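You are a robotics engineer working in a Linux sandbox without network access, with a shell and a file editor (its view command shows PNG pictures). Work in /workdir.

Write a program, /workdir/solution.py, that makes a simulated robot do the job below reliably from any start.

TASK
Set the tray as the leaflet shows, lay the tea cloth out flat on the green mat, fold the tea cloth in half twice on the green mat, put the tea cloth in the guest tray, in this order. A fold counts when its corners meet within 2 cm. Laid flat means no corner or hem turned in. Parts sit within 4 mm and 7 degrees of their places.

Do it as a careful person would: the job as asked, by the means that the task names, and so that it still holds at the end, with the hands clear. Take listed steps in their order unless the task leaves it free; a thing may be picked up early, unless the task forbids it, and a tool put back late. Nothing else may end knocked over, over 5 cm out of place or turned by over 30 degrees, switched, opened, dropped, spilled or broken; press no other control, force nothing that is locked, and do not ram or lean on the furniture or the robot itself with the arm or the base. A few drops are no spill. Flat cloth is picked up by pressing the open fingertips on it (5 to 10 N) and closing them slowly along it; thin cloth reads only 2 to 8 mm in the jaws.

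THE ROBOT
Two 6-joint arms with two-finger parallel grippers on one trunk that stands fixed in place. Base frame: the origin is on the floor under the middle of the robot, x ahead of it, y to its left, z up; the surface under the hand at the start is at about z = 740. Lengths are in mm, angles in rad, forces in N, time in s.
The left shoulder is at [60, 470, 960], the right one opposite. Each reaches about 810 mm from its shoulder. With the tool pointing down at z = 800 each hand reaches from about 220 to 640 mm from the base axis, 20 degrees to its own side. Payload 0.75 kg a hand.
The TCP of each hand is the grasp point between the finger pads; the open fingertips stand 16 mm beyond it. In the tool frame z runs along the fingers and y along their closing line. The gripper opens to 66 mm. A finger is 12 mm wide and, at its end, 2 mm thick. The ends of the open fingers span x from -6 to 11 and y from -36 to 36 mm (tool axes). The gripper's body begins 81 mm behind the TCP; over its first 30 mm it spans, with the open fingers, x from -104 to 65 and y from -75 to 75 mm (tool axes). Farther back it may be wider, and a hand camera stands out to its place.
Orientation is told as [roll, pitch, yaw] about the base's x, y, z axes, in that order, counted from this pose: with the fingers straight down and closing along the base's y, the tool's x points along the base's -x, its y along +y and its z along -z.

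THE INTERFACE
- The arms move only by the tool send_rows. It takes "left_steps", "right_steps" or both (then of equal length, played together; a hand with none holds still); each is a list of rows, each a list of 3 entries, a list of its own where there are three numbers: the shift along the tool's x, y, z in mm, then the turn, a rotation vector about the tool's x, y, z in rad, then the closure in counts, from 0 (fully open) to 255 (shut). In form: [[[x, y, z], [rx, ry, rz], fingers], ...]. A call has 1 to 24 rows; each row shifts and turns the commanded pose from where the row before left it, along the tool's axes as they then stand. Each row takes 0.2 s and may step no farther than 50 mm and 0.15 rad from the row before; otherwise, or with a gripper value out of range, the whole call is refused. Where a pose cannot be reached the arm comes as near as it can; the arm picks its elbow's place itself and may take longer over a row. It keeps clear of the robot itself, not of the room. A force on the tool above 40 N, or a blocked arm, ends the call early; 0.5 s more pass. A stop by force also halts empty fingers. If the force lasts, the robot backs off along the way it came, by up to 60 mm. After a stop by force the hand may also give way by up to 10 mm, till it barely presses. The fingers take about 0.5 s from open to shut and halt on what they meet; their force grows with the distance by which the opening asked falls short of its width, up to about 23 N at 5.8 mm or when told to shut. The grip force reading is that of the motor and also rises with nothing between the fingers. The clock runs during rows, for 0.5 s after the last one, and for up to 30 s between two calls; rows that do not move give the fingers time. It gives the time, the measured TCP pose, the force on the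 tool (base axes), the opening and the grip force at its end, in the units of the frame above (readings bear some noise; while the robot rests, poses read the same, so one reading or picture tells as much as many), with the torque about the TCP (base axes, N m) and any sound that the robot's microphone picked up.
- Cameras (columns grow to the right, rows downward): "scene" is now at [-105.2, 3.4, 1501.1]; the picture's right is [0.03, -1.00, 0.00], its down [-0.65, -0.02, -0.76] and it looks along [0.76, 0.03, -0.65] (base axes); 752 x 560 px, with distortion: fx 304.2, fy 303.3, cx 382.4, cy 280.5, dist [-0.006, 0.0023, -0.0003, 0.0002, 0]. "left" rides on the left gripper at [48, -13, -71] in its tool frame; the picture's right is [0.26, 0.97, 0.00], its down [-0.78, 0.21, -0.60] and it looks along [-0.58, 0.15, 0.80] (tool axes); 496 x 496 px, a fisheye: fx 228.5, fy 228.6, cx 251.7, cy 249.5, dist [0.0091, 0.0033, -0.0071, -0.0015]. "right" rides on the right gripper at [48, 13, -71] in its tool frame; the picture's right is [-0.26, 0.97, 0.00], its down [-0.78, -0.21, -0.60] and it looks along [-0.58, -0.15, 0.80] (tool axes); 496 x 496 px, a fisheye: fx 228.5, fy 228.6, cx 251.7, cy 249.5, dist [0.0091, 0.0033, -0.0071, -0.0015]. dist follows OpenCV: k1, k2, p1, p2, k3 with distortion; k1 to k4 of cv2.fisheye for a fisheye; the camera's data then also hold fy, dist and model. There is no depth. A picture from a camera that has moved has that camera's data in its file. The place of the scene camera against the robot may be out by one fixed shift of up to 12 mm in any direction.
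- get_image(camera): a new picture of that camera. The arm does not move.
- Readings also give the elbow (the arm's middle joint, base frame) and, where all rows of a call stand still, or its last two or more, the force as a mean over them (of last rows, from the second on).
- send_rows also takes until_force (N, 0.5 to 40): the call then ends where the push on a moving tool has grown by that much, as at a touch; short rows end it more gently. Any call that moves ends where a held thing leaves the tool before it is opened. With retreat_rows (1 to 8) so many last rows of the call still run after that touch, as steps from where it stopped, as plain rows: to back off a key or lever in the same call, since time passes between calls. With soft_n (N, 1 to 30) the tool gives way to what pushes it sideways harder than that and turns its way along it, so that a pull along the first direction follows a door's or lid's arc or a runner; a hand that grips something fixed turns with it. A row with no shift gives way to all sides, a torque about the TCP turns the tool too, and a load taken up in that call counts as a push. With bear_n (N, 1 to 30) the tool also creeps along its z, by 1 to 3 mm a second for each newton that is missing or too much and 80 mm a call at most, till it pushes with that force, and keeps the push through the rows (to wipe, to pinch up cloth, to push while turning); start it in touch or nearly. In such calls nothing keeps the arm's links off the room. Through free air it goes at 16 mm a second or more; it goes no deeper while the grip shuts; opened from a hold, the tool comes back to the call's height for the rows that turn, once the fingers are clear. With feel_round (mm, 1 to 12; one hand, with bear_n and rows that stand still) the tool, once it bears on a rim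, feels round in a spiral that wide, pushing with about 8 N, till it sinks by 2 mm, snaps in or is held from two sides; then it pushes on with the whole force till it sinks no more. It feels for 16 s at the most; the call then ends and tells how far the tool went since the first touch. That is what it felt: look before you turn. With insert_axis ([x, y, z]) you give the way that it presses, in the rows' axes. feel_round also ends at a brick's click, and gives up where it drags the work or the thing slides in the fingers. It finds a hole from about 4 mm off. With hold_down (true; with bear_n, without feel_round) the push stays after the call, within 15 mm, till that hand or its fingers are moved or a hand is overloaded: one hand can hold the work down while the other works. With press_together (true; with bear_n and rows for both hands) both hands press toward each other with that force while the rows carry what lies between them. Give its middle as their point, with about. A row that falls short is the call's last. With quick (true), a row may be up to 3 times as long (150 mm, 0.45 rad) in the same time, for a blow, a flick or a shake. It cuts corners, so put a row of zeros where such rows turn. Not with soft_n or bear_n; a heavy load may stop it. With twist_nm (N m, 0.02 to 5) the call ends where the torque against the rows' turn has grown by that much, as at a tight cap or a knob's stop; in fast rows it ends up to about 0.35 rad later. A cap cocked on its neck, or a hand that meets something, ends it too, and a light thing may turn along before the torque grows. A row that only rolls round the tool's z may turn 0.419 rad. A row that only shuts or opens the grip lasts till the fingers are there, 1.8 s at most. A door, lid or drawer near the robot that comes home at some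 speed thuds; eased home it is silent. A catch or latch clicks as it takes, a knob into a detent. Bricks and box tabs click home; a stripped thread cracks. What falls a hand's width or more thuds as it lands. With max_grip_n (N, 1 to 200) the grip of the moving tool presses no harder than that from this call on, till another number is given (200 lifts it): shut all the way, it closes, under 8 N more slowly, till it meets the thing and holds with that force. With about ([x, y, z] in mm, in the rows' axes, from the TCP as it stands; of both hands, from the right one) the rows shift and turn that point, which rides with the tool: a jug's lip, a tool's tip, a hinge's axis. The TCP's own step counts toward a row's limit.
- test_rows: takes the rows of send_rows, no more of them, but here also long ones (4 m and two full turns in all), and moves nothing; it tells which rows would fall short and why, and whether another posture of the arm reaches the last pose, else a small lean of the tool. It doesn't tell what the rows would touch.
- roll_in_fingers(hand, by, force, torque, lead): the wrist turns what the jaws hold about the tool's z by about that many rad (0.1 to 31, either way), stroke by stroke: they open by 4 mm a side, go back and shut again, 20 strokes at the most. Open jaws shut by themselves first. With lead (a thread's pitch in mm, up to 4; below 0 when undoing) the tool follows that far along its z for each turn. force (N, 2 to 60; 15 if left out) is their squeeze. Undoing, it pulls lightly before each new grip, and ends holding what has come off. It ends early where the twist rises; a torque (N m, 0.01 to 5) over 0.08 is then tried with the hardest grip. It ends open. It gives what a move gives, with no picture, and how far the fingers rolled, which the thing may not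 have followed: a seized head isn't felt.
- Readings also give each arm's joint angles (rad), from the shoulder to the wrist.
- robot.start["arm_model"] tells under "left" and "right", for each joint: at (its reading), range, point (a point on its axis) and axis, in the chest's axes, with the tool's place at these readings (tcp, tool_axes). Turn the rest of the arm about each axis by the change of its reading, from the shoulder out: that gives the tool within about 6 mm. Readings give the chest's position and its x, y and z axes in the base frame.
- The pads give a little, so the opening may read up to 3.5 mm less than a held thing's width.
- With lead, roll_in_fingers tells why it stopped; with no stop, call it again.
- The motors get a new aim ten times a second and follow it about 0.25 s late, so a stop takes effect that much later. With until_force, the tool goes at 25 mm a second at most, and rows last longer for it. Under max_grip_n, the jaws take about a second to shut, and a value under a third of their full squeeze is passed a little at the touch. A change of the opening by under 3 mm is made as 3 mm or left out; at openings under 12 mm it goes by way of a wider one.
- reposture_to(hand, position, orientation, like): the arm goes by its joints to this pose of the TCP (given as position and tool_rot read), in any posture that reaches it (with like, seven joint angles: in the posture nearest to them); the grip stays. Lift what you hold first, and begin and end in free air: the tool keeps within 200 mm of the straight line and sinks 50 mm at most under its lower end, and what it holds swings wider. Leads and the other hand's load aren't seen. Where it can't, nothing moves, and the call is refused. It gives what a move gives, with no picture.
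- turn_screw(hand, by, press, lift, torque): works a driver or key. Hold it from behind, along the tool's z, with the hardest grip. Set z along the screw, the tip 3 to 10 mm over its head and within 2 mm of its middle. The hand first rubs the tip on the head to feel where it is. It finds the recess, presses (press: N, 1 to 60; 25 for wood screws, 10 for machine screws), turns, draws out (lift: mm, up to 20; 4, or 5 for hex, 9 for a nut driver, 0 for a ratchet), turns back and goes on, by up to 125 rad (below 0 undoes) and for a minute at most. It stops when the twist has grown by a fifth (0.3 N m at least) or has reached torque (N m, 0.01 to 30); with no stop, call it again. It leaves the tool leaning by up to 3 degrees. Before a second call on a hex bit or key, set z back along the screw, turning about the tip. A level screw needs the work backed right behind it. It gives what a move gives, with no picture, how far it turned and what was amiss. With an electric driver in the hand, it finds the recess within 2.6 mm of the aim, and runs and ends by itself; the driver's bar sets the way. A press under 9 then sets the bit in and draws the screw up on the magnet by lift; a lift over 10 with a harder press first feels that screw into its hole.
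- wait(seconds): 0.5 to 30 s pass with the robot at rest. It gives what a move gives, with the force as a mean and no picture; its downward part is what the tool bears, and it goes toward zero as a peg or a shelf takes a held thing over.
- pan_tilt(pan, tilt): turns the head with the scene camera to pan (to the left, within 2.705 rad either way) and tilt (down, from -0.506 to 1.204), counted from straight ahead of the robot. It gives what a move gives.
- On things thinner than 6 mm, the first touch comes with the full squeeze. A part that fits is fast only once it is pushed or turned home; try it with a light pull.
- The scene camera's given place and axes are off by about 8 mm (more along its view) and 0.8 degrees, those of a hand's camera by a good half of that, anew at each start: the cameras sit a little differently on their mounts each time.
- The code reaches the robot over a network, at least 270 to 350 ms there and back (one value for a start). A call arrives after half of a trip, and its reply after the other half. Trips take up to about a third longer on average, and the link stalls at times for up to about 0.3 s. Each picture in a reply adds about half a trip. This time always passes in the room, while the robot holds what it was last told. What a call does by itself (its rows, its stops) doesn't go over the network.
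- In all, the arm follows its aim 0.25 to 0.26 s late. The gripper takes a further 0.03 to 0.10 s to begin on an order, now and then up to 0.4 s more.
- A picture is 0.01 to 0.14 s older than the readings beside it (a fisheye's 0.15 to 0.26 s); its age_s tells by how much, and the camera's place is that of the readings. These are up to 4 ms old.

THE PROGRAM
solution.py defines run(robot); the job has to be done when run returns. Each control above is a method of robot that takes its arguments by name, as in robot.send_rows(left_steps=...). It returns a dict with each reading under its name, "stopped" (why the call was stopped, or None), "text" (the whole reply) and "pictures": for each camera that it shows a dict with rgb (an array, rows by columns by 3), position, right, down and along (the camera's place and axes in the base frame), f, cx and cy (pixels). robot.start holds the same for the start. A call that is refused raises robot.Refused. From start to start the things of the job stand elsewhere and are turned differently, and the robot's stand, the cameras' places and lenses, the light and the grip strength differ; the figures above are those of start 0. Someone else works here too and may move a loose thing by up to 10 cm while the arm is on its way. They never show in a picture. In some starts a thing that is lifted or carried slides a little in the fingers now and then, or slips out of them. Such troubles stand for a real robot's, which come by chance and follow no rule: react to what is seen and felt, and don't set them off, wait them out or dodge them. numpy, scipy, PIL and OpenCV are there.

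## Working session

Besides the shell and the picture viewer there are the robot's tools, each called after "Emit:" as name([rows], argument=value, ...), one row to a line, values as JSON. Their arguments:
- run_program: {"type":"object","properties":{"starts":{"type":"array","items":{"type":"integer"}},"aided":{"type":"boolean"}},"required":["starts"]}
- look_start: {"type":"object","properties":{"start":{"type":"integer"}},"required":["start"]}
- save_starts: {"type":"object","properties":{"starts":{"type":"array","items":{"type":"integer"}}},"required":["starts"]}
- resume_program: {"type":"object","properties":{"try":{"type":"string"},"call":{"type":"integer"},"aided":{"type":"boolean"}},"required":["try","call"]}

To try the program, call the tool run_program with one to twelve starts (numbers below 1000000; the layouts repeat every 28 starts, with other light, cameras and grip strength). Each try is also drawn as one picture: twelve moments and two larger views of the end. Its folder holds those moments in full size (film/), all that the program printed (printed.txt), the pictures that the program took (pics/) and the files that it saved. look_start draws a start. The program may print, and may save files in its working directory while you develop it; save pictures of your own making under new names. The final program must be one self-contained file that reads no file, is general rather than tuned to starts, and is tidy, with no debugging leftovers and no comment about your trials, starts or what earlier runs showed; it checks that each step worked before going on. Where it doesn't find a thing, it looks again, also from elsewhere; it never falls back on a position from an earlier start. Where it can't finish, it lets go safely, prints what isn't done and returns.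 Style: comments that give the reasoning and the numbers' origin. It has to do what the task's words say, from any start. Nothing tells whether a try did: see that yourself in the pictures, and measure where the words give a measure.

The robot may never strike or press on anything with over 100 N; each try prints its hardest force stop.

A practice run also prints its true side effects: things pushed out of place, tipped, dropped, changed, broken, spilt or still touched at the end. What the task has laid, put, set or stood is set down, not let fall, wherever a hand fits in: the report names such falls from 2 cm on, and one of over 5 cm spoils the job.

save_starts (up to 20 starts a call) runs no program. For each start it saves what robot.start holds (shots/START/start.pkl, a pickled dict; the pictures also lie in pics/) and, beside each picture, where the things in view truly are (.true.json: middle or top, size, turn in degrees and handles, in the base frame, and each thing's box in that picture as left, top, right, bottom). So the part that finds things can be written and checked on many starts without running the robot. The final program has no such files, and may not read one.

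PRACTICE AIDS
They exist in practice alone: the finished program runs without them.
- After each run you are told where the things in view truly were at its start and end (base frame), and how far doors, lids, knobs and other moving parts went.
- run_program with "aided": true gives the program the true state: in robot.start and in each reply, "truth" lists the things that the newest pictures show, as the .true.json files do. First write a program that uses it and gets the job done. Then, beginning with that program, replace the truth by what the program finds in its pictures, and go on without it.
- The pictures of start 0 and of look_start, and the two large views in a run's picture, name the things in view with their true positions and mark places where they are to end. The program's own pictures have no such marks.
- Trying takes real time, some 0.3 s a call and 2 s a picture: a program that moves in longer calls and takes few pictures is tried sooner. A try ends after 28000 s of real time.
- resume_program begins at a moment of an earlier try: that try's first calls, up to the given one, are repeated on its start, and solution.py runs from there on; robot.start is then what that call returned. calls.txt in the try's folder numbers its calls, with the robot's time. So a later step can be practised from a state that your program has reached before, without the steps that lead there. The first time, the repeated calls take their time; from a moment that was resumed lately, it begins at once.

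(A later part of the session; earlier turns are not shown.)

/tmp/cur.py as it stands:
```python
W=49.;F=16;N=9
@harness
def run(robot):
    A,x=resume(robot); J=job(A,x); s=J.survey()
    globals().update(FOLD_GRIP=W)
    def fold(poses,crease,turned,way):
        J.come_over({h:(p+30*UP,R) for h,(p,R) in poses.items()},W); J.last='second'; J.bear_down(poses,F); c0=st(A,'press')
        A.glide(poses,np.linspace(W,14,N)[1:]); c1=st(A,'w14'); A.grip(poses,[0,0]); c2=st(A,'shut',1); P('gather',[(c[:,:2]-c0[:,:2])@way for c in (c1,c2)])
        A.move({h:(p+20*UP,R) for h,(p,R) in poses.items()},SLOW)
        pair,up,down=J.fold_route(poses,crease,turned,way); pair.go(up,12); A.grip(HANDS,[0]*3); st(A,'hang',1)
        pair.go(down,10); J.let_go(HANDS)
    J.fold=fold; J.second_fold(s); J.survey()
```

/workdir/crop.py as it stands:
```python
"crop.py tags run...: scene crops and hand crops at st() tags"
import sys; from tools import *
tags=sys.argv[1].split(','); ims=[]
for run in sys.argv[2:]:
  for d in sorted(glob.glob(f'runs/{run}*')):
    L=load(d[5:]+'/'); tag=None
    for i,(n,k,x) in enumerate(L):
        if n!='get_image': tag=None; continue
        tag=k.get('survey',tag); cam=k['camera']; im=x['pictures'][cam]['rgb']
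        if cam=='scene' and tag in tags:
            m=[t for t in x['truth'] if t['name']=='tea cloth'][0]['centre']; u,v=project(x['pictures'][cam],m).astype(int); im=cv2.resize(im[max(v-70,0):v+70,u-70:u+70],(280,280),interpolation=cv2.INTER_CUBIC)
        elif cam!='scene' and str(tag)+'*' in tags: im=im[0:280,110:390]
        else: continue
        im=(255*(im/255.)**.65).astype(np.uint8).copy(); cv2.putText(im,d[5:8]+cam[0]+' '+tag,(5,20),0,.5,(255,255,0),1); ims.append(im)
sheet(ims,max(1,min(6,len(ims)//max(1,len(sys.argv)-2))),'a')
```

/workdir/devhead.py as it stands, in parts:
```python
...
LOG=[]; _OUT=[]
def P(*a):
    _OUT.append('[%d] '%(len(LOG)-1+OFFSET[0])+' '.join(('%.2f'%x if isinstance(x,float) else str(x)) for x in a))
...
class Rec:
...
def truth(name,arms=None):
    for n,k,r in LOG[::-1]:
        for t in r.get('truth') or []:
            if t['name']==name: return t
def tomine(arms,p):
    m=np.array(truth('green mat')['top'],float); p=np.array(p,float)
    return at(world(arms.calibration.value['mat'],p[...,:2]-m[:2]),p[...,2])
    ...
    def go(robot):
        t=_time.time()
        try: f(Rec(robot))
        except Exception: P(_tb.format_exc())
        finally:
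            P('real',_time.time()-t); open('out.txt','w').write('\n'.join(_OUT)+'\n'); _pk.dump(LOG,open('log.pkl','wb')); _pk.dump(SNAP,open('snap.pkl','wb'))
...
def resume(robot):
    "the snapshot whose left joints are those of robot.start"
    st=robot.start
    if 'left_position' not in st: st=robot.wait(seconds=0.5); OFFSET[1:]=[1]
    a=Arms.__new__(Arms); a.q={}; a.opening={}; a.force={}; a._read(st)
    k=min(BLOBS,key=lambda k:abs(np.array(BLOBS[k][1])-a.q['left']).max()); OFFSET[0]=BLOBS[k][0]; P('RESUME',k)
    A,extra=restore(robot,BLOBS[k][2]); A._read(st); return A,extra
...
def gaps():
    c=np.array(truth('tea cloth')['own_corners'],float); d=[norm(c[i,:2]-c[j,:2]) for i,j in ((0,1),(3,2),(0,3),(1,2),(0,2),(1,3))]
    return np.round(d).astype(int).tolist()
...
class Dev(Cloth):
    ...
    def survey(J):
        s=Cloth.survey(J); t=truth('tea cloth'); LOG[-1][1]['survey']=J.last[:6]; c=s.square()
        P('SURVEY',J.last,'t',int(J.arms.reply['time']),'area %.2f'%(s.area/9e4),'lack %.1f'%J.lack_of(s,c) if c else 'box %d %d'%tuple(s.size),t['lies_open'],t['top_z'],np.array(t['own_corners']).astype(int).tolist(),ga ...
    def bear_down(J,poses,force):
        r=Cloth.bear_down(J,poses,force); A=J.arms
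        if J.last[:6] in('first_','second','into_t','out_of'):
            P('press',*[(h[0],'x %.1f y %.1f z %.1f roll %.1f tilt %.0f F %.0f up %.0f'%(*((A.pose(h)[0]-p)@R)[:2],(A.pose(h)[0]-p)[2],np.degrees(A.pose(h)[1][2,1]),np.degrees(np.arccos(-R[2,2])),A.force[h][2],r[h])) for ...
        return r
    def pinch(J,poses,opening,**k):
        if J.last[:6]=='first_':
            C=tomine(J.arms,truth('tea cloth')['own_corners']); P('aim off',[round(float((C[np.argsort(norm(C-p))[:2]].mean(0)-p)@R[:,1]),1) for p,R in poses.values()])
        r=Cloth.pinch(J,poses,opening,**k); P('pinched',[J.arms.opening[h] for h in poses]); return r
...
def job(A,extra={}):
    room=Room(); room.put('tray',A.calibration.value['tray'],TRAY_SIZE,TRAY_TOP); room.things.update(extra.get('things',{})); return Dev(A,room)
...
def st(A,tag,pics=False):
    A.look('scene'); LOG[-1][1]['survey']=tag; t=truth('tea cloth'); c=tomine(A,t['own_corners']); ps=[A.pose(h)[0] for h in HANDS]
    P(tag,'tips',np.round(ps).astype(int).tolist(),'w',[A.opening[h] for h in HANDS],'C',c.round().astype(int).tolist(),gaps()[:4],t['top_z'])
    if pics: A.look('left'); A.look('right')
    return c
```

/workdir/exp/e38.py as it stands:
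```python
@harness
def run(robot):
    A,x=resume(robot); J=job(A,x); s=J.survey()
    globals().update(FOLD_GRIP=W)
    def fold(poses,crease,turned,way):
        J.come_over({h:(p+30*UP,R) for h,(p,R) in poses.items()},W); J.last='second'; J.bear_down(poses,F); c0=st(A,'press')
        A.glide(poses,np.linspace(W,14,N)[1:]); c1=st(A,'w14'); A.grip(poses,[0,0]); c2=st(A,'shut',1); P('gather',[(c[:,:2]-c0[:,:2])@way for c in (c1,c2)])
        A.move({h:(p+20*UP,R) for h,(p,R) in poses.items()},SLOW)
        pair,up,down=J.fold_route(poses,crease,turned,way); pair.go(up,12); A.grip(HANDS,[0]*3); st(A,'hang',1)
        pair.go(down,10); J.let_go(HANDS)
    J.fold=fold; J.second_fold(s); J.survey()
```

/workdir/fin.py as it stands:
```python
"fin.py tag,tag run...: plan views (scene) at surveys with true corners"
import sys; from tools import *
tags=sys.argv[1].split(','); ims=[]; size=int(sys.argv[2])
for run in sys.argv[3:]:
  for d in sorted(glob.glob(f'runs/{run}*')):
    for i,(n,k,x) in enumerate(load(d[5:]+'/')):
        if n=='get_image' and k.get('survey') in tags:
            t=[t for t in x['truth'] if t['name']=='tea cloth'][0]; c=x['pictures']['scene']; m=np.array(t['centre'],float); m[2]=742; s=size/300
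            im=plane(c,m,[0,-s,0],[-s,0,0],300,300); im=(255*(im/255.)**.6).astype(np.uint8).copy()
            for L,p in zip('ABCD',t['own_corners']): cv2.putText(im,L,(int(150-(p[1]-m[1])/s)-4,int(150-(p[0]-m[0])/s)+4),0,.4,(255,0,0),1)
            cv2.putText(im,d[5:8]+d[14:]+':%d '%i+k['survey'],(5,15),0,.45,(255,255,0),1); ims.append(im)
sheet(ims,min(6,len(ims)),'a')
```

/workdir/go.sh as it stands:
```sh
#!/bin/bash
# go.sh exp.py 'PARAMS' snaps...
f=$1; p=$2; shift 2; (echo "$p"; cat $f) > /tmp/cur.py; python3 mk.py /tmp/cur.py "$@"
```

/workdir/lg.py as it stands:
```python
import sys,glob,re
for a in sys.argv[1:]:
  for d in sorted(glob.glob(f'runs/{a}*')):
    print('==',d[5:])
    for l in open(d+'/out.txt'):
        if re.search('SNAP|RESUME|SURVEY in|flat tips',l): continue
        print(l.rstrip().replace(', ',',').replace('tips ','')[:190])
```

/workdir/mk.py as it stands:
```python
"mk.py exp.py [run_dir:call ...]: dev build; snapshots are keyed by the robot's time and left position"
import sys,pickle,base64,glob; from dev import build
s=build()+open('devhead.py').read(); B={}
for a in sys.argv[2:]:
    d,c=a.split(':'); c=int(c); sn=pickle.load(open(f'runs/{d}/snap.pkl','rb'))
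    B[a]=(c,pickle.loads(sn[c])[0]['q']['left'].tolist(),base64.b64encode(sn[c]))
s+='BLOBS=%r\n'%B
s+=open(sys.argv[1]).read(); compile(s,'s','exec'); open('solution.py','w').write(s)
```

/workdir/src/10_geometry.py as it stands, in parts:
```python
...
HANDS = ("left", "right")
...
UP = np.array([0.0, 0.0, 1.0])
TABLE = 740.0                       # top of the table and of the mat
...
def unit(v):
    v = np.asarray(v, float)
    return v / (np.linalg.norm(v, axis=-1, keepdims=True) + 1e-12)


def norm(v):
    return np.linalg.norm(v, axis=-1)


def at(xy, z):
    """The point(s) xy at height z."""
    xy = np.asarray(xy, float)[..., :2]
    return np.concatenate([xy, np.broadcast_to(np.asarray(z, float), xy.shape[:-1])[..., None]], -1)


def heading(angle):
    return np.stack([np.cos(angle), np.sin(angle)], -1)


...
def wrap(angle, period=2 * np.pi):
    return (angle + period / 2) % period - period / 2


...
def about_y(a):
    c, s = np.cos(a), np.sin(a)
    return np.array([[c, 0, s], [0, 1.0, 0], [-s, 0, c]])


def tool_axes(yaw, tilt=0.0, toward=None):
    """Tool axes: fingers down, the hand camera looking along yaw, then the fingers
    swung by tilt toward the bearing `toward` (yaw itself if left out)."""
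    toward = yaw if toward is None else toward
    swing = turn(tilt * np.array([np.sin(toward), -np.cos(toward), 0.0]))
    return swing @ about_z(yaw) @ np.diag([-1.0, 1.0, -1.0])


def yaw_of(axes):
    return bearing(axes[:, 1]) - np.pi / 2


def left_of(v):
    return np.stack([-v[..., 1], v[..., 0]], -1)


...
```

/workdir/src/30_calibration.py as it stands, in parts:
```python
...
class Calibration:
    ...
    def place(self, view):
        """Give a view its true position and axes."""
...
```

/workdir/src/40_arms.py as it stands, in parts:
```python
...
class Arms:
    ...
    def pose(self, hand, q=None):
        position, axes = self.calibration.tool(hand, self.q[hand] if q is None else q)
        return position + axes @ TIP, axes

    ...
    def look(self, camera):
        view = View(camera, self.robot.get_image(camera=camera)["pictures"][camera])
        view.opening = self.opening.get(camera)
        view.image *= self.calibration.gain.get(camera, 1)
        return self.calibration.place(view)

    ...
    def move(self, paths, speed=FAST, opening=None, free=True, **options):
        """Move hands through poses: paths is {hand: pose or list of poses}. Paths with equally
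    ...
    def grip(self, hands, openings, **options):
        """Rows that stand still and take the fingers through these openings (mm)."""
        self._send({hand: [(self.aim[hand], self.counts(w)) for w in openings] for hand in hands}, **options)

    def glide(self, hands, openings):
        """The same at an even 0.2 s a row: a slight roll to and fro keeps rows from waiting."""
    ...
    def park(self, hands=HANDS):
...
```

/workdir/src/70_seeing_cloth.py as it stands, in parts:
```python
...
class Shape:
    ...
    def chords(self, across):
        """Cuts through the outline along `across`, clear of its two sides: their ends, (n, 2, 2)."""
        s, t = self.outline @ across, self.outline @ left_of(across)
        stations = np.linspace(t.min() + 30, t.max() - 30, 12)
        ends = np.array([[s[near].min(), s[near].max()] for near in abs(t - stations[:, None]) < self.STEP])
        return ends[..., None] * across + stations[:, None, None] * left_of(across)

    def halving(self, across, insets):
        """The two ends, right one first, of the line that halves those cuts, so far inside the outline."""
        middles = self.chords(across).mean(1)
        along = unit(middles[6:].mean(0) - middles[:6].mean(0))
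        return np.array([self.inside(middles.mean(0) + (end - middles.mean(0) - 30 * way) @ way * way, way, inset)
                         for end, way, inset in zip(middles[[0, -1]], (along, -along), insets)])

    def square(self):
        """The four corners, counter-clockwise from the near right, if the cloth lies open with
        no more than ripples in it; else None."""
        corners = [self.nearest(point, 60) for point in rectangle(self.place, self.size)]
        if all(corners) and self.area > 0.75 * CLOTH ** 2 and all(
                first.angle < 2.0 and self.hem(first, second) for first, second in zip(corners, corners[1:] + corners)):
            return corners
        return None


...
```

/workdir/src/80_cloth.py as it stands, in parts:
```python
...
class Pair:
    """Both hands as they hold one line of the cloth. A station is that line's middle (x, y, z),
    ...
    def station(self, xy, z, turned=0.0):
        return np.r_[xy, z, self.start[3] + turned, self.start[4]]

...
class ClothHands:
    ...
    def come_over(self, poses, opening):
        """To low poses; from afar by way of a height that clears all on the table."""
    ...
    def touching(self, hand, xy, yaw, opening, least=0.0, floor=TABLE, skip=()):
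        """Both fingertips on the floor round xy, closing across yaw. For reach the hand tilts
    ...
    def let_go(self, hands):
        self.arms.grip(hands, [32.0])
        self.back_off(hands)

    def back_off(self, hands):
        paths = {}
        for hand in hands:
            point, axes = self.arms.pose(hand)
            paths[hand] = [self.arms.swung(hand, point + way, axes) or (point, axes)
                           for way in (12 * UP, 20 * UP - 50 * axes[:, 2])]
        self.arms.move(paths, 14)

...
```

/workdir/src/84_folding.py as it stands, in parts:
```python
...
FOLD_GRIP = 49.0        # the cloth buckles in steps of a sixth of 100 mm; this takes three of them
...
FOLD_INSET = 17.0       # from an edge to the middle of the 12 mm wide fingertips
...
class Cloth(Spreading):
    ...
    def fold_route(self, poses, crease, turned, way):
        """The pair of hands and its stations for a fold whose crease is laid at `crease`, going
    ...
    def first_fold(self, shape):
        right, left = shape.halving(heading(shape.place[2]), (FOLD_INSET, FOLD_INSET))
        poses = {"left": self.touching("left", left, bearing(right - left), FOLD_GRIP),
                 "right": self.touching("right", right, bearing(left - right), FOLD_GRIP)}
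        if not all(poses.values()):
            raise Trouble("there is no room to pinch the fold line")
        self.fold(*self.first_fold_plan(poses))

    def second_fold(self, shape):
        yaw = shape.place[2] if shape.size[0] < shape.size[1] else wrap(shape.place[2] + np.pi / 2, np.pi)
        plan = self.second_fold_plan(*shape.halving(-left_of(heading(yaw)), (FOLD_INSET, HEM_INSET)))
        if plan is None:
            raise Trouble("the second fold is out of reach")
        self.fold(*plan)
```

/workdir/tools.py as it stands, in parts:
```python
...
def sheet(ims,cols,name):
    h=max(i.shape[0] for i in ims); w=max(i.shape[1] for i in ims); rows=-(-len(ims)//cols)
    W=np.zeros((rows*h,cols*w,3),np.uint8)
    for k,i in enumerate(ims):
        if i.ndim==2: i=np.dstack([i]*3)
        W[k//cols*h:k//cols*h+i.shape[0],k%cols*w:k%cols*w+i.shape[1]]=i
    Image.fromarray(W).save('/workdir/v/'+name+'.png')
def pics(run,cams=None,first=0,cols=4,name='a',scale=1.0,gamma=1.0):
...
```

Emit:
resume_program(try="057_start22", call=139, aided=true)

```text
start 22: the program ran to its end; ended at 403 s after 26 calls; force stops 0; side effects: none; picture: runs/060_start22/film.png
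truly, at the start (base frame, mm): drip bowl middle [605.0, 271.0, 755.0], turned -81.0 degrees; tea mug middle [740.0, 322.0, 777.0], turned 99.0 degrees; tea infuser middle [618.0, 445.0, 764.0], turned -53.0 degrees; mug lid middle [527.0, 377.0, 754.0], turned 92.0 degrees; tea cloth middle [361.0, 362.0, 760.0], its own corners [[282.0, 439.0, 750.0], [296.0, 270.0, 749.0], [430.0, 276.0, 745.0], [437.0, 454.0, 745.0]], 32% lying open; green mat top [465.0, 30.0, 740.0], turned -90.0 degrees; tray top [413.0, -300.0, 746.0], turned -90.0 degrees; bamboo basket middle [363.0, 362.0, 755.0], turned -88.0 degrees
truly, at the end (base frame, mm): drip bowl middle [605.0, 271.0, 755.0], turned -81.0 degrees; tea mug middle [740.0, 322.0, 777.0], turned 99.0 degrees; tea infuser middle [618.0, 445.0, 764.0], turned -53.0 degrees; mug lid middle [527.0, 377.0, 754.0], turned 92.0 degrees; tea cloth middle [376.0, 19.0, 749.0], its own corners [[445.0, 75.0, 741.0], [453.0, 42.0, 741.0], [454.0, 104.0, 741.0], [432.0, 89.0, 741.0]], 27% lying open; green mat top [465.0, 30.0, 740.0], turned -90.0 degrees; tray top [413.0, -300.0, 746.0], turned -90.0 degrees; bamboo basket middle [363.0, 360.0, 755.0], turned -88.0 degrees; red tin middle [410.0, -970.0, 750.0], turned -90.0 degrees
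```

```bash
cd /workdir && ./go.sh exp/e38.py 'W=49.;F=16;N=9' 057_start22:139 058_start26:189
```

```text
(no output)
```

Emit:
resume_program(try="057_start22", call=139, aided=true)

```text
start 22: the program ran to its end; ended at 400 s after 30 calls; force stops 0; side effects: none; picture: runs/061_start22/film.png
truly, at the start (base frame, mm): drip bowl middle [605.0, 271.0, 755.0], turned -81.0 degrees; tea mug middle [740.0, 322.0, 777.0], turned 99.0 degrees; tea infuser middle [618.0, 445.0, 764.0], turned -53.0 degrees; mug lid middle [527.0, 377.0, 754.0], turned 92.0 degrees; tea cloth middle [361.0, 362.0, 760.0], its own corners [[282.0, 439.0, 750.0], [296.0, 270.0, 749.0], [430.0, 276.0, 745.0], [437.0, 454.0, 745.0]], 32% lying open; green mat top [465.0, 30.0, 740.0], turned -90.0 degrees; tray top [413.0, -300.0, 746.0], turned -90.0 degrees; bamboo basket middle [363.0, 362.0, 755.0], turned -88.0 degrees
truly, at the end (base frame, mm): drip bowl middle [605.0, 271.0, 755.0], turned -81.0 degrees; tea mug middle [740.0, 322.0, 777.0], turned 99.0 degrees; tea infuser middle [618.0, 445.0, 764.0], turned -53.0 degrees; mug lid middle [527.0, 377.0, 754.0], turned 92.0 degrees; tea cloth middle [350.0, 44.0, 748.0], its own corners [[308.0, 144.0, 741.0], [444.0, 90.0, 741.0], [428.0, 121.0, 741.0], [352.0, 141.0, 754.0]], 32% lying open; green mat top [465.0, 30.0, 740.0], turned -90.0 degrees; tray top [413.0, -300.0, 746.0], turned -90.0 degrees; bamboo basket middle [363.0, 360.0, 755.0], turned -88.0 degrees; red tin middle [410.0, -970.0, 750.0], turned -90.0 degrees
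```

```bash
cd /workdir; python3 lg.py 060 061; python3 crop.py 'shut*,hang*,second' 060 061
```

```text
== 060_start22
[141] > second_fold
[144] press ('l','x -0.4 y -1.0 z 3.0 roll -0.3 tilt 2 F 7 up -2') ('r','x -1.6 y 2.9 z 2.0 roll 0.5 tilt 34 F 5 up -2')
[145] press [[435,22,743],[327,32,746]] w [64.9,64.7] C [[442,-126,743],[444,-120,747],[445,172,742],[440,172,741]] [6,5,298,292] 755.00
[147] w14 [[434,21,743],[328,34,746]] w [13.2,12.5] C [[444,-103,742],[445,-97,747],[456,139,742],[450,140,741]] [6,6,243,236] 769.00
[149] shut [[434,20,743],[329,35,746]] w [3.7,4.0] C [[442,-100,742],[443,-93,746],[458,134,741],[452,136,741]] [7,6,236,227] 771.00
[151] gather [array([-23.,-23., 33., 32.]),array([-26.,-27., 38., 36.])]
[156] hang [[435,171,913],[330,170,918]] w [3.3,3.3] C [[452,173,791],[454,143,804],[430,171,796],[409,173,788]] [30,21,43,37] 941.00
[165] SURVEY second t 401 area 0.26 box 169 159 0.27 780.00 [[445,75,741],[453,42,741],[454,104,741],[432,89,741]] [34,27,19,62,30,51]
[165] real 176.14
== 061_start22
[141] > second_fold
[148] press ('l','x -5.3 y -7.1 z 3.2 roll -1.3 tilt 0 F 17 up -12') ('r','x -4.1 y 7.9 z 2.3 roll 0.8 tilt 34 F 15 up -13')
[149] press [[437,17,743],[329,37,746]] w [49.1,49.1] C [[436,-129,743],[439,-123,747],[452,168,742],[447,167,741]] [7,5,296,291] 755.00
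[151] w14 [[440,17,743],[332,39,745]] w [13.4,12.3] C [[428,-124,741],[436,-113,746],[460,147,741],[453,149,741]] [14,7,274,261] 758.00
[153] shut [[440,17,743],[332,39,745]] w [4.0,6.6] C [[428,-124,741],[437,-113,747],[459,147,741],[451,149,741]] [14,8,274,261] 759.00
[155] gather [array([ -5.,-10., 21., 18.]),array([ -5.,-10., 21., 18.])]
[160] hang [[434,168,919],[328,169,919]] w [2.2,3.5] C [[326,135,741],[440,145,789],[421,168,788],[373,171,763]] [114,48,59,30] 933.00
[169] SURVEY second t 399 area 0.29 box 183 198 0.32 769.00 [[308,144,741],[444,90,741],[428,121,741],[352,141,754]] [146,79,44,35,122,105]
[169] real 187.06
```

View /workdir/v/a.png

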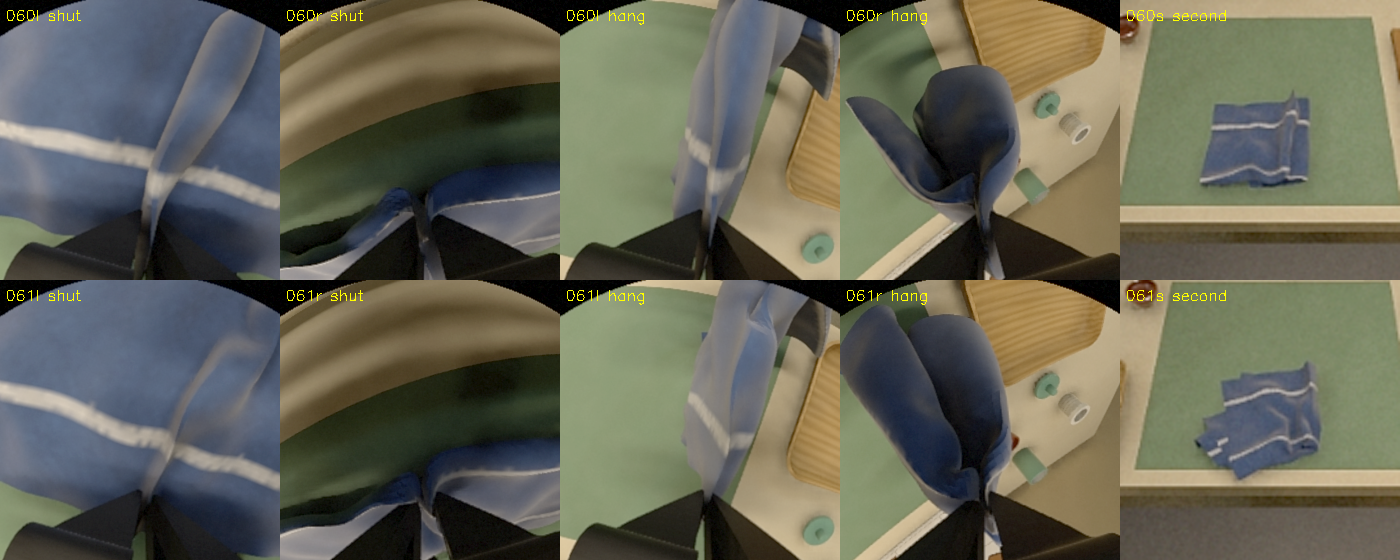

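```bash
cd /workdir && cat > exp/e39.py <<'E'
@harness
def run(robot):
    A,x=resume(robot); J=job(A,x); s=J.survey()
    globals().update(FOLD_GRIP=W)
    def fold(poses,crease,turned,way):
        def rel(tag,pics=0):
            A.look('scene'); LOG[-1][1]['survey']=tag; t=truth('tea cloth'); C=tomine(A,t['own_corners']); l,r=[A.pose(h)[0] for h in HANDS]; u=unit((l-r)[:2]); D=C-(l+r)/2
            P(tag,[A.opening[h] for h in HANDS],'across',(D[:,:2]@-left_of(u)).round(),'along',(D[:,:2]@u).round(),'z',D[:,2].round(),'max',max(gaps()),t['top_z'])
            if pics: A.look('left'); A.look('right')
        J.come_over({h:(p+30*UP,R) for h,(p,R) in poses.items()},W); J.last='second'; J.bear_down(poses,F); rel('press')
        A.glide(poses,np.linspace(W,14,N)[1:]); A.grip(poses,[0,0]); rel('shut')
        pair=Pair(A,J.room,poses); s=pair.start.copy(); tr=wrap(np.pi/2-s[3])
        pair.go([pair.station(s[:2],915)],12); rel('hang',1)
        way=np.array([-1.,0]); crease=np.array([330.,10])
        def lay(brush,lean,L=125.,zend=20):
            a=np.linspace(0,np.pi/2,10); d=(1-np.sin(a))*L+(1-a/a[-1])*brush; z=TABLE+zend+(L+5-zend)*np.cos(a)*(1-.25*np.sin(2*a))
            down=np.array([pair.station(crease-k*way,h,tr) for k,h in zip(d,z)])
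            pair.go([pair.station(crease+[100,0],915,tr),down[0]+[0,0,25,0,0]],14); A.grip(HANDS,[0]*3)
            paths=pair.paths(down); sh=np.minimum(np.linspace(0,1.3,len(down)),1)
            A.move({h:[(p,about_y(-lean*k)@R) for (p,R),k in zip(paths[h],sh)] for h in HANDS},10)
        def drag(d,z): A.move({h:(at(A.pose(h)[0][:2]+d*way,z),A.pose(h)[1]) for h in HANDS},8)
        def lift(): pair.go([pair.station(crease+[40,0],830,tr),pair.station(crease+[90,0],915,tr)],12)
        lay(80,.75); rel('lean',1); drag(15,750); rel('low'); lift(); rel('hang2')
        lay(80,0); rel('plain'); drag(15,750); rel('low'); lift()
        lay(30,.75); rel('short'); drag(15,750); rel('low')
        J.let_go(HANDS); rel('free')
    J.fold=fold; J.second_fold(s); J.survey()
E
./go.sh exp/e39.py 'W=62.;F=6;N=12' 057_start22:139 058_start26:189
```

```text
(no output)
```

Emit:
resume_program(try="057_start22", call=139, aided=true)

```text
start 22: the program ran to its end; ended at 367 s after 13 calls; force stops 0; side effects: gt cloth is still touched; picture: runs/062_start22/film.png
truly, at the start (base frame, mm): drip bowl middle [605.0, 271.0, 755.0], turned -81.0 degrees; tea mug middle [740.0, 322.0, 777.0], turned 99.0 degrees; tea infuser middle [618.0, 445.0, 764.0], turned -53.0 degrees; mug lid middle [527.0, 377.0, 754.0], turned 92.0 degrees; tea cloth middle [361.0, 362.0, 760.0], its own corners [[282.0, 439.0, 750.0], [296.0, 270.0, 749.0], [430.0, 276.0, 745.0], [437.0, 454.0, 745.0]], 32% lying open; green mat top [465.0, 30.0, 740.0], turned -90.0 degrees; tray top [413.0, -300.0, 746.0], turned -90.0 degrees; bamboo basket middle [363.0, 362.0, 755.0], turned -88.0 degrees
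truly, at the end (base frame, mm): drip bowl middle [605.0, 271.0, 755.0], turned -81.0 degrees; tea mug middle [740.0, 322.0, 777.0], turned 99.0 degrees; tea infuser middle [618.0, 445.0, 764.0], turned -53.0 degrees; mug lid middle [527.0, 377.0, 754.0], turned 92.0 degrees; tea cloth middle [362.0, 25.0, 859.0], its own corners [[424.0, 10.0, 771.0], [432.0, 1.0, 789.0], [412.0, 27.0, 776.0], [397.0, 23.0, 774.0]], 9% lying open; tray top [413.0, -300.0, 746.0], turned -90.0 degrees; guest tray middle [460.0, -300.0, 748.0], turned 180.0 degrees; bamboo basket middle [363.0, 360.0, 755.0], turned -88.0 degrees; guest tray leaflet middle [837.0, -19.0, 873.0], turned -86.0 degrees
```

```bash
cd /workdir; python3 lg.py 062; python3 crop.py 'hang*,lean*,second,plain' 062
```

```text
== 062_start22
[141] > second_fold
[144] press ('l','x -2.5 y -3.8 z 3.3 roll -0.7 tilt 0 F 6 up -2') ('r','x -1.7 y 4.0 z 2.0 roll 0.6 tilt 34 F 6 up -2')
[145] press [61.8,61.8] across [ 145.  138. -153. -151.] along [78. 80. 47. 42.] z [-1.  3. -2. -3.] max 299 755.00
[148] shut [4.4,4.2] across [ 124.  112. -128. -127.] along [74. 77. 51. 46.] z [-1.  2. -2. -3.] max 253 769.00
[150] hang [4.2,3.5] across [12. 19. -5. -1.] along [47. 55. 34. 19.] z [-138. -120. -133. -135.] max 41 933.00
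[152] Traceback (most recent call last):
  File "solution.py",line 1580,in go
    try: f(Rec(robot))
         ~^^^^^^^^^^^^
  File "solution.py",line 1658,in run
    J.fold=fold; J.second_fold(s); J.survey()
                 ~~~~~~~~~~~~~^^^
  File "solution.py",line 1603,in f
    self.last=name; return getattr(Cloth,name)(self,*a,**k)
                           ~~~~~~~~~~~~~~~~~~~^^^^^^^^^^^^^
  File "solution.py",line 1544,in second_fold
    self.fold(*plan)
    ~~~~~~~~~^^^^^^^
  File "solution.py",line 1654,in fold
    lay(80,.75); rel('lean',1); drag(15,750); rel('low'); lift(); rel('hang2')
    ~~~^^^^^^^^
  File "solution.py",line 1649,in lay
    pair.go([pair.station(crease+[100,0],915,tr),down[0]+[0,0,25,0,0]],14); A.grip(HANDS,[0]*3)
    ~~~~~~~^^^^^^^^^^^^^^^^^^^^^^^^^^^^^^^^^^^^^^^^^^^^^^^^^^^^^^^^^^^^^^^
  File "solution.py",line 1061,in go
    self.arms.move(paths,speed,**options)
    ~~~~~~~~~~~~~~^^^^^^^^^^^^^^^^^^^^^^^^^
  File "solution.py",line 627,in move
    raise Trouble("the hands would touch each other")
<run_path>.Trouble: the hands would touch each other

[152] real 68.05
```

View /workdir/v/a.png

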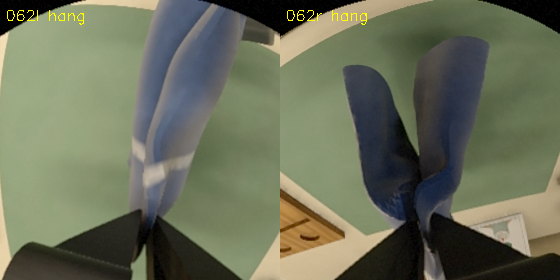

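```bash
cd /workdir && python3 - <<'E'
def sub(f,a,b,n=1):
    s=open(f).read(); assert a in s,(f,a); open(f,'w').write(s.replace(a,b) if n==0 else s.replace(a,b,n))
s=open('src/70_seeing_cloth.py').read()
i=s.index('    def halving'); j=s.index('    def square(self)')
s=s[:i]+'''    def halving(self, across, insets):
        """The two ends, right one first, of the line that halves the cloth along about `across`,
        so far inside the outline. It is square to the two edges that it crosses."""
        middles = self.chords(left_of(across)).mean(1)
        across = unit(middles[:6].mean(0) - middles[6:].mean(0))
        middle = np.median(self.chords(across).mean(1) @ across)
        edges = self.chords(left_of(across))[4:8].mean(0)
        edges += (middle - edges @ across)[:, None] * across
        return edges + np.array([[insets[0]], [-insets[1]]]) * left_of(across)

'''+s[j:]
open('src/70_seeing_cloth.py','w').write(s)
sub('exp/e39.py',"rel('hang',1)\n","rel('hang'); pair.go([pair.station(s[:2]+[50*k,0],915,tr*k) for k in np.linspace(0,1,7)[1:]],14)\n")
E
./go.sh exp/e39.py 'W=62.;F=6;N=12' 057_start22:139 058_start26:189
```

```text
(no output)
```

Emit:
resume_program(try="057_start22", call=139, aided=true)

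```text
start 22: the program ran to its end; ended at 374 s after 14 calls; force stops 0; side effects: gt cloth is still touched; picture: runs/063_start22/film.png
truly, at the start (base frame, mm): drip bowl middle [605.0, 271.0, 755.0], turned -81.0 degrees; tea mug middle [740.0, 322.0, 777.0], turned 99.0 degrees; tea infuser middle [618.0, 445.0, 764.0], turned -53.0 degrees; mug lid middle [527.0, 377.0, 754.0], turned 92.0 degrees; tea cloth middle [361.0, 362.0, 760.0], its own corners [[282.0, 439.0, 750.0], [296.0, 270.0, 749.0], [430.0, 276.0, 745.0], [437.0, 454.0, 745.0]], 32% lying open; green mat top [465.0, 30.0, 740.0], turned -90.0 degrees; tray top [413.0, -300.0, 746.0], turned -90.0 degrees; bamboo basket middle [363.0, 362.0, 755.0], turned -88.0 degrees
truly, at the end (base frame, mm): drip bowl middle [605.0, 271.0, 755.0], turned -81.0 degrees; tea mug middle [740.0, 322.0, 777.0], turned 99.0 degrees; mug lid middle [527.0, 377.0, 754.0], turned 92.0 degrees; tea cloth middle [527.0, -1.0, 846.0], its own corners [[534.0, 57.0, 761.0], [572.0, 64.0, 796.0], [543.0, 72.0, 788.0], [529.0, 49.0, 768.0]], 12% lying open; green mat top [465.0, 30.0, 740.0], turned -90.0 degrees; tray top [413.0, -300.0, 746.0], turned -90.0 degrees; guest tray middle [460.0, -300.0, 748.0], turned 180.0 degrees; guest tray leaflet middle [837.0, -19.0, 873.0], turned -86.0 degrees; bamboo basket middle [363.0, 360.0, 755.0], turned -88.0 degrees
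```

```bash
cd /workdir; python3 lg.py 063; python3 crop.py 'lean*,second,plain' 063
```

```text
== 063_start22
[141] > second_fold
[143] press ('l','x -2.4 y -1.5 z 3.3 roll -0.3 tilt 0 F 6 up -2') ('r','x -3.1 y 5.3 z 2.1 roll 0.7 tilt 34 F 5 up -2')
[144] press [61.8,61.6] across [ 152.  145. -146. -145.] along [65. 68. 60. 55.] z [-1.  3. -2. -3.] max 298 755.00
[147] shut [2.9,2.2] across [ 129.  105.  -99. -119.] along [66. 70. 81. 66.] z [-1.  3. -3. -3.] max 248 767.00
[149] hang [2.9,2.2] across [  9.  27. -10. -26.] along [45. 53. 78. 50.] z [-136. -110.  -95. -132.] max 53 931.00
[153] Traceback (most recent call last):
  File "solution.py",line 1583,in go
    try: f(Rec(robot))
         ~^^^^^^^^^^^^
  File "solution.py",line 1661,in run
    J.fold=fold; J.second_fold(s); J.survey()
                 ~~~~~~~~~~~~~^^^
  File "solution.py",line 1606,in f
    self.last=name; return getattr(Cloth,name)(self,*a,**k)
                           ~~~~~~~~~~~~~~~~~~~^^^^^^^^^^^^^
  File "solution.py",line 1547,in second_fold
    self.fold(*plan)
    ~~~~~~~~~^^^^^^^
  File "solution.py",line 1657,in fold
    lay(80,.75); rel('lean',1); drag(15,750); rel('low'); lift(); rel('hang2')
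    ~~~^^^^^^^^
  File "solution.py",line 1654,in lay
    A.move({h:[(p,about_y(-lean*k)@R) for (p,R),k in zip(paths[h],sh)] for h in HANDS},10)
    ~~~~~~^^^^^^^^^^^^^^^^^^^^^^^^^^^^^^^^^^^^^^^^^^^^^^^^^^^^^^^^^^^^^^^^^^^^^^^^^^^^^^^^
  File "solution.py",line 627,in move
    raise Trouble("the hands would touch each other")
<run_path>.Trouble: the hands would touch each other

[153] real 91.72Traceback (most recent call last):
  File "/workdir/crop.py", line 15, in <module>
    sheet(ims,max(1,min(6,len(ims)//max(1,len(sys.argv)-2))),'a')
    ~~~~~^^^^^^^^^^^^^^^^^^^^^^^^^^^^^^^^^^^^^^^^^^^^^^^^^^^^^^^^
  File "/workdir/tools.py", line 23, in sheet
    h=max(i.shape[0] for i in ims); w=max(i.shape[1] for i in ims); rows=-(-len(ims)//cols)
ValueError: max() iterable argument is empty
```

View /workdir/v/a.png

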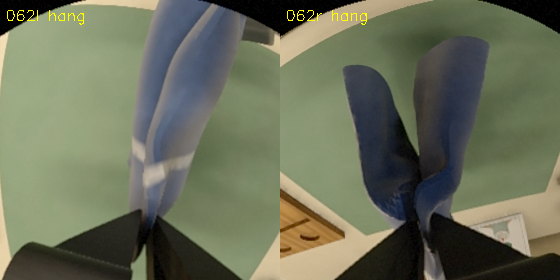

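```bash
cd /workdir
cat > exp/e40.py <<'E'
@harness
def run(robot):
    A,x=resume(robot); J=job(A,x); s=J.survey()
    def fold(poses,crease,turned,way):
        J.pinch(poses,FOLD_GRIP); pair,up,down=J.fold_route(poses,crease,turned,way); pair.go(up,12); A.grip(HANDS,[0]*2)
        def span(): P('span',norm(A.pose('left')[0]-A.pose('right')[0]),A.force['left'],A.force['right'],A.opening)
        span()
        for e in (4,8,12): pair.go([up[-1]+[0,0,0,0,e]],5,free=False); span()
        down[:,4]+=TAUT; pair.go(down,10,free=False); span(); st(A,'laid'); pair.go([down[-1]-[0,0,0,0,TAUT-3]],5,free=False); J.let_go(HANDS)
    J.fold=fold; J.first_fold(s); s=J.survey()
    yaw=s.place[2]; u=left_of(heading(yaw)); ch=s.chords(heading(yaw))[:,0]; mid=s.place[:2]+((ch[3:9].mean(0)-s.place[:2])@heading(yaw))*heading(yaw)
    def side(tag):
        J.come_over({'right':(at(mid-60*u-10*heading(yaw),800),tool_axes(yaw+np.pi/2,.5))},66); A.grip(['right'],[66]); st(A,tag); A.look('right')
    side('roll')
    for k in (-33,33,-100,100):
        h='right' if k<0 else 'left'; xy=mid+k*u+INS*heading(yaw); pose=J.touching(h,xy,yaw,66)
        if k>0: A.park(['right'])
        elif k==-100: A.park(['left'])
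        J.come_over({h:(pose[0]+35*UP,pose[1])},66); J.bear_down({h:pose},6); J.back_off([h])
    J.survey(); side('ironed')
E
./go.sh exp/e40.py 'TAUT=10;INS=9' 034_start22:122
```

```text
(no output)
```

Emit:
resume_program(try="034_start22", call=122, aided=true)

```text
start 22: the program ran to its end; ended at 423 s after 54 calls; force stops 0; side effects: none; picture: runs/064_start22/film.png
truly, at the start (base frame, mm): drip bowl middle [605.0, 271.0, 755.0], turned -81.0 degrees; tea mug middle [740.0, 322.0, 777.0], turned 99.0 degrees; tea infuser middle [618.0, 445.0, 764.0], turned -53.0 degrees; mug lid middle [527.0, 377.0, 754.0], turned 92.0 degrees; tea cloth middle [361.0, 362.0, 760.0], its own corners [[282.0, 439.0, 750.0], [296.0, 270.0, 749.0], [430.0, 276.0, 745.0], [437.0, 454.0, 745.0]], 32% lying open; green mat top [465.0, 30.0, 740.0], turned -90.0 degrees; tray top [413.0, -300.0, 746.0], turned -90.0 degrees; bamboo basket middle [363.0, 362.0, 755.0], turned -88.0 degrees
truly, at the end (base frame, mm): drip bowl middle [605.0, 271.0, 755.0], turned -81.0 degrees; tea mug middle [740.0, 322.0, 777.0], turned 99.0 degrees; tea infuser middle [618.0, 445.0, 764.0], turned -53.0 degrees; mug lid middle [527.0, 377.0, 754.0], turned 92.0 degrees; tea cloth middle [366.0, 30.0, 743.0], its own corners [[445.0, -123.0, 744.0], [447.0, -110.0, 748.0], [425.0, 182.0, 741.0], [432.0, 174.0, 741.0]], 52% lying open; green mat top [465.0, 30.0, 740.0], turned -90.0 degrees; tray top [413.0, -300.0, 746.0], turned -90.0 degrees; guest tray middle [460.0, -300.0, 748.0], turned 180.0 degrees; bamboo basket middle [363.0, 360.0, 755.0], turned -88.0 degrees
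```

```bash
cd /workdir; python3 lg.py 064; python3 fin.py first_ 360 064; cp v/a.png v/b.png; python3 -c "
from tools import *
pics('064',('right',),cols=2,gamma=.7); a=np.array(Image.open('v/a.png')); b=np.array(Image.open('v/b.png')); sheet([a,b],1,'a')"
```

```text
== 064_start22
[124] > first_fold
[124] aim off [-6.2,1.0]
[128] press ('l','x -0.8 y 1.3 z 1.9 roll 0.4 tilt 0 F 8 up 2') ('r','x -4.3 y -2.3 z 2.0 roll -0.4 tilt 0 F 8 up -2')
[131] pinched [9.0,2.2]
[133] span 256.44 [-3.7  2.6 -1.1] [-4.3 -3.7 -1.2] {'left': 8.8,'right': 2.2}
[134] span 265.73 [ 0.4 -2.   0.8] [-5.5 -2.8 -0.6] {'left': 9.0,'right': 2.2}
[135] span 266.33 [-3.1  1.3 -0.9] [5.7 5.4 0.8] {'left': 9.0,'right': 2.2}
[136] span 267.83 [ 4.8 -5.   0.1] [6.3 6.7 1.7] {'left': 9.0,'right': 2.2}
[138] span 268.93 [ 0.8 -2.5 -1.6] [ 2.2  3.6 -0.3] {'left': 9.0,'right': 2.2}
[139] laid [[307,166,744],[309,-103,746]] w [9.0,2.2] C [[439,-128,744],[441,-115,748],[430,181,741],[436,173,741]] [13,10,301,296] 759.00
[144] SURVEY first_fold t 338 area 0.48 box 153 313 0.52 755.00 [[450,-122,743],[452,-109,747],[428,181,741],[435,173,741]] [13,11,295,291,304,283]
[147] roll [[291,639,986],[303,-37,799]] w [31.9,66.0] C [[450,-122,743],[452,-109,747],[428,181,741],[435,173,741]] [13,11,295,291] 755.00
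[150] press ('r','x -1.0 y 2.4 z 2.6 roll 0.6 tilt 0 F 5 up -2')
[156] press ('l','x -2.1 y 0.0 z 2.3 roll 0.2 tilt 0 F 8 up 3')
[163] press ('r','x -0.9 y 0.5 z 3.0 roll 0.2 tilt 0 F 6 up 6')
[169] press ('l','x -1.0 y 0.7 z 2.2 roll -0.0 tilt 0 F 8 up 4')
[172] SURVEY first_fold t 414 area 0.49 box 157 311 0.52 754.00 [[445,-123,744],[447,-110,748],[425,182,741],[432,174,741]] [13,11,297,293,306,284]
[175] ironed [[294,641,987],[304,-40,802]] w [66.0,66.0] C [[445,-123,744],[447,-110,748],[425,182,741],[432,174,741]] [13,11,297,293] 754.00
[176] real 137.04
```

View /workdir/v/a.png

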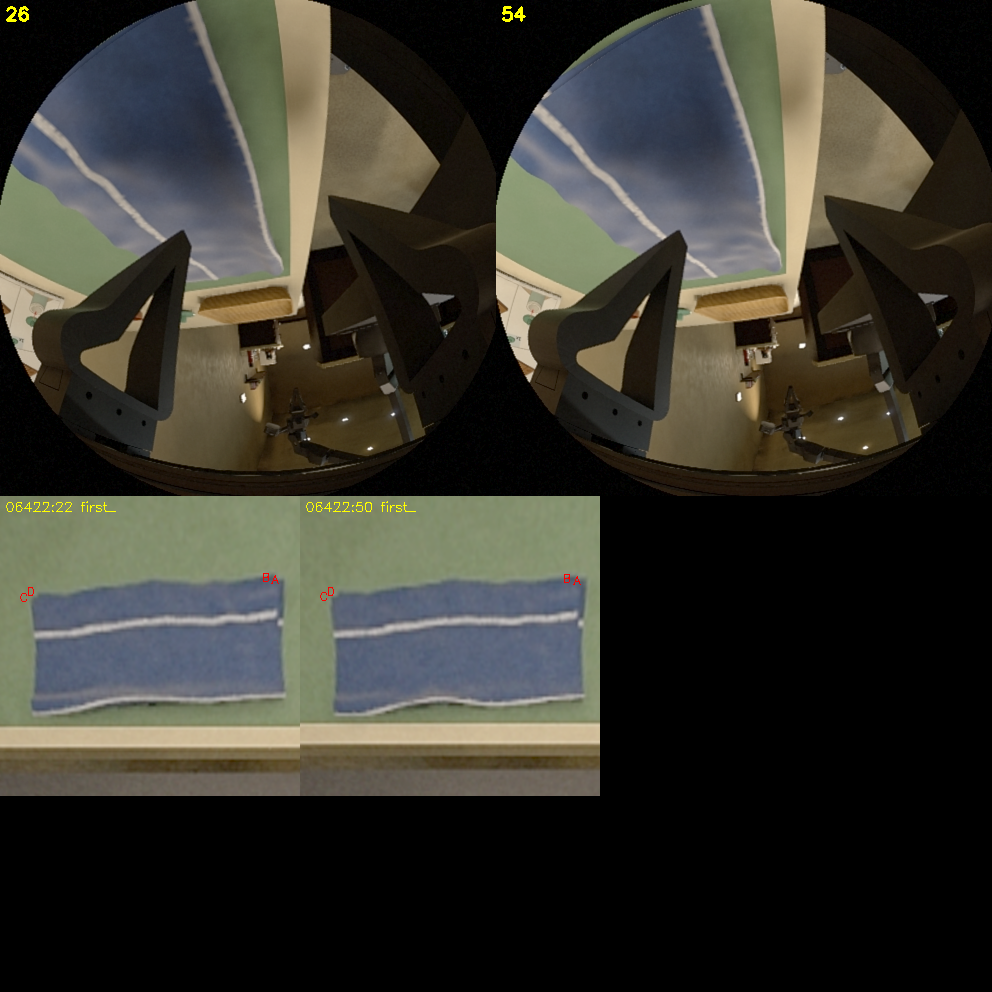

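```bash
cd /workdir && python3 - <<'E'
s=open('exp/e39.py').read()
s=s.replace("A.glide(poses,np.linspace(W,14,N)[1:]); A.grip(poses,[0,0]); rel('shut')","A.glide(poses,np.linspace(W,42,5)[1:]); rel('w42',1); A.glide(poses,np.linspace(42,14,7)[1:]); rel('w14',1); A.grip(poses,[0,0]); rel('shut',1)")
s=s.replace("    globals().update(FOLD_GRIP=W)","    globals().update(FOLD_GRIP=W,FOLD_INSET=INS)").replace("        J.come_over(","        nh=min(poses,key=lambda h:poses[h][0][0]); poses[nh]=J.touching(nh,poses[nh][0][:2]+3*heading(yaw_of(poses[nh][1])),yaw_of(poses[nh][1]),W,.78) or poses[nh]\n        J.come_over(")
s=s.replace("crease=np.array([330.,10])","crease=np.array([320.,10])").replace("lay(80,","lay(60,")
open('exp/e39.py','w').write(s)
E
./go.sh exp/e39.py 'W=62.;F=6;N=12;INS=22' 064_start22:172
```

```text
(no output)
```

Emit:
resume_program(try="064_start22", call=172, aided=true)

```text
start 22: the program ran to its end; ended at 458 s after 24 calls; force stops 0; side effects: gt cloth is still touched; picture: runs/065_start22/film.png
truly, at the start (base frame, mm): drip bowl middle [605.0, 271.0, 755.0], turned -81.0 degrees; tea mug middle [740.0, 322.0, 777.0], turned 99.0 degrees; tea infuser middle [618.0, 445.0, 764.0], turned -53.0 degrees; mug lid middle [527.0, 377.0, 754.0], turned 92.0 degrees; tea cloth middle [361.0, 362.0, 760.0], its own corners [[282.0, 439.0, 750.0], [296.0, 270.0, 749.0], [430.0, 276.0, 745.0], [437.0, 454.0, 745.0]], 32% lying open; green mat top [465.0, 30.0, 740.0], turned -90.0 degrees; tray top [413.0, -300.0, 746.0], turned -90.0 degrees; bamboo basket middle [363.0, 362.0, 755.0], turned -88.0 degrees
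truly, at the end (base frame, mm): drip bowl middle [605.0, 271.0, 755.0], turned -81.0 degrees; tea mug middle [740.0, 322.0, 777.0], turned 99.0 degrees; tea infuser middle [618.0, 445.0, 764.0], turned -53.0 degrees; mug lid middle [527.0, 377.0, 754.0], turned 92.0 degrees; tea cloth middle [503.0, -4.0, 841.0], its own corners [[516.0, 54.0, 756.0], [524.0, 64.0, 785.0], [503.0, 59.0, 763.0], [508.0, 57.0, 765.0]], 9% lying open; green mat top [465.0, 30.0, 740.0], turned -90.0 degrees; tray top [413.0, -300.0, 746.0], turned -90.0 degrees; guest tray middle [460.0, -300.0, 748.0], turned 180.0 degrees; guest tray leaflet middle [837.0, -19.0, 873.0], turned -86.0 degrees; bamboo basket middle [363.0, 360.0, 755.0], turned -88.0 degrees
```

```bash
cd /workdir; python3 lg.py 065 | grep -v '^  '; python3 crop.py 'w42*,w14*,shut*,lean*,second,plain' 065
```

```text
== 065_start22
[174] > second_fold
[177] press ('l','x -0.1 y -4.6 z 3.5 roll -0.9 tilt 0 F 7 up -2') ('r','x -2.6 y 0.4 z 1.9 roll 0.2 tilt 34 F 5 up -2')
[178] press [62.0,62.0] across [ 150.  137. -155. -147.] along [71. 72. 50. 58.] z [-0.  4. -3. -3.] max 306 755.00
[180] w42 [42.2,41.8] across [ 140.  127. -143. -136.] along [73. 73. 52. 60.] z [-0.  3. -3. -3.] max 283 759.00
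[184] w14 [12.3,12.1] across [ 133.  118. -130. -124.] along [67. 68. 64. 67.] z [-1.  3. -3. -3.] max 263 761.00
[188] shut [8.4,2.9] across [ 131.  115. -132. -126.] along [66. 68. 61. 64.] z [-2.  1. -4. -4.] max 263 765.00
[192] hang [8.1,2.9] across [ 1. 22. -7. -3.] along [49. 59. 45. 45.] z [-140. -114. -139. -140.] max 32 930.00
[196] Traceback (most recent call last):
<run_path>.Trouble: the hands would touch each other

[196] real 72.76
```

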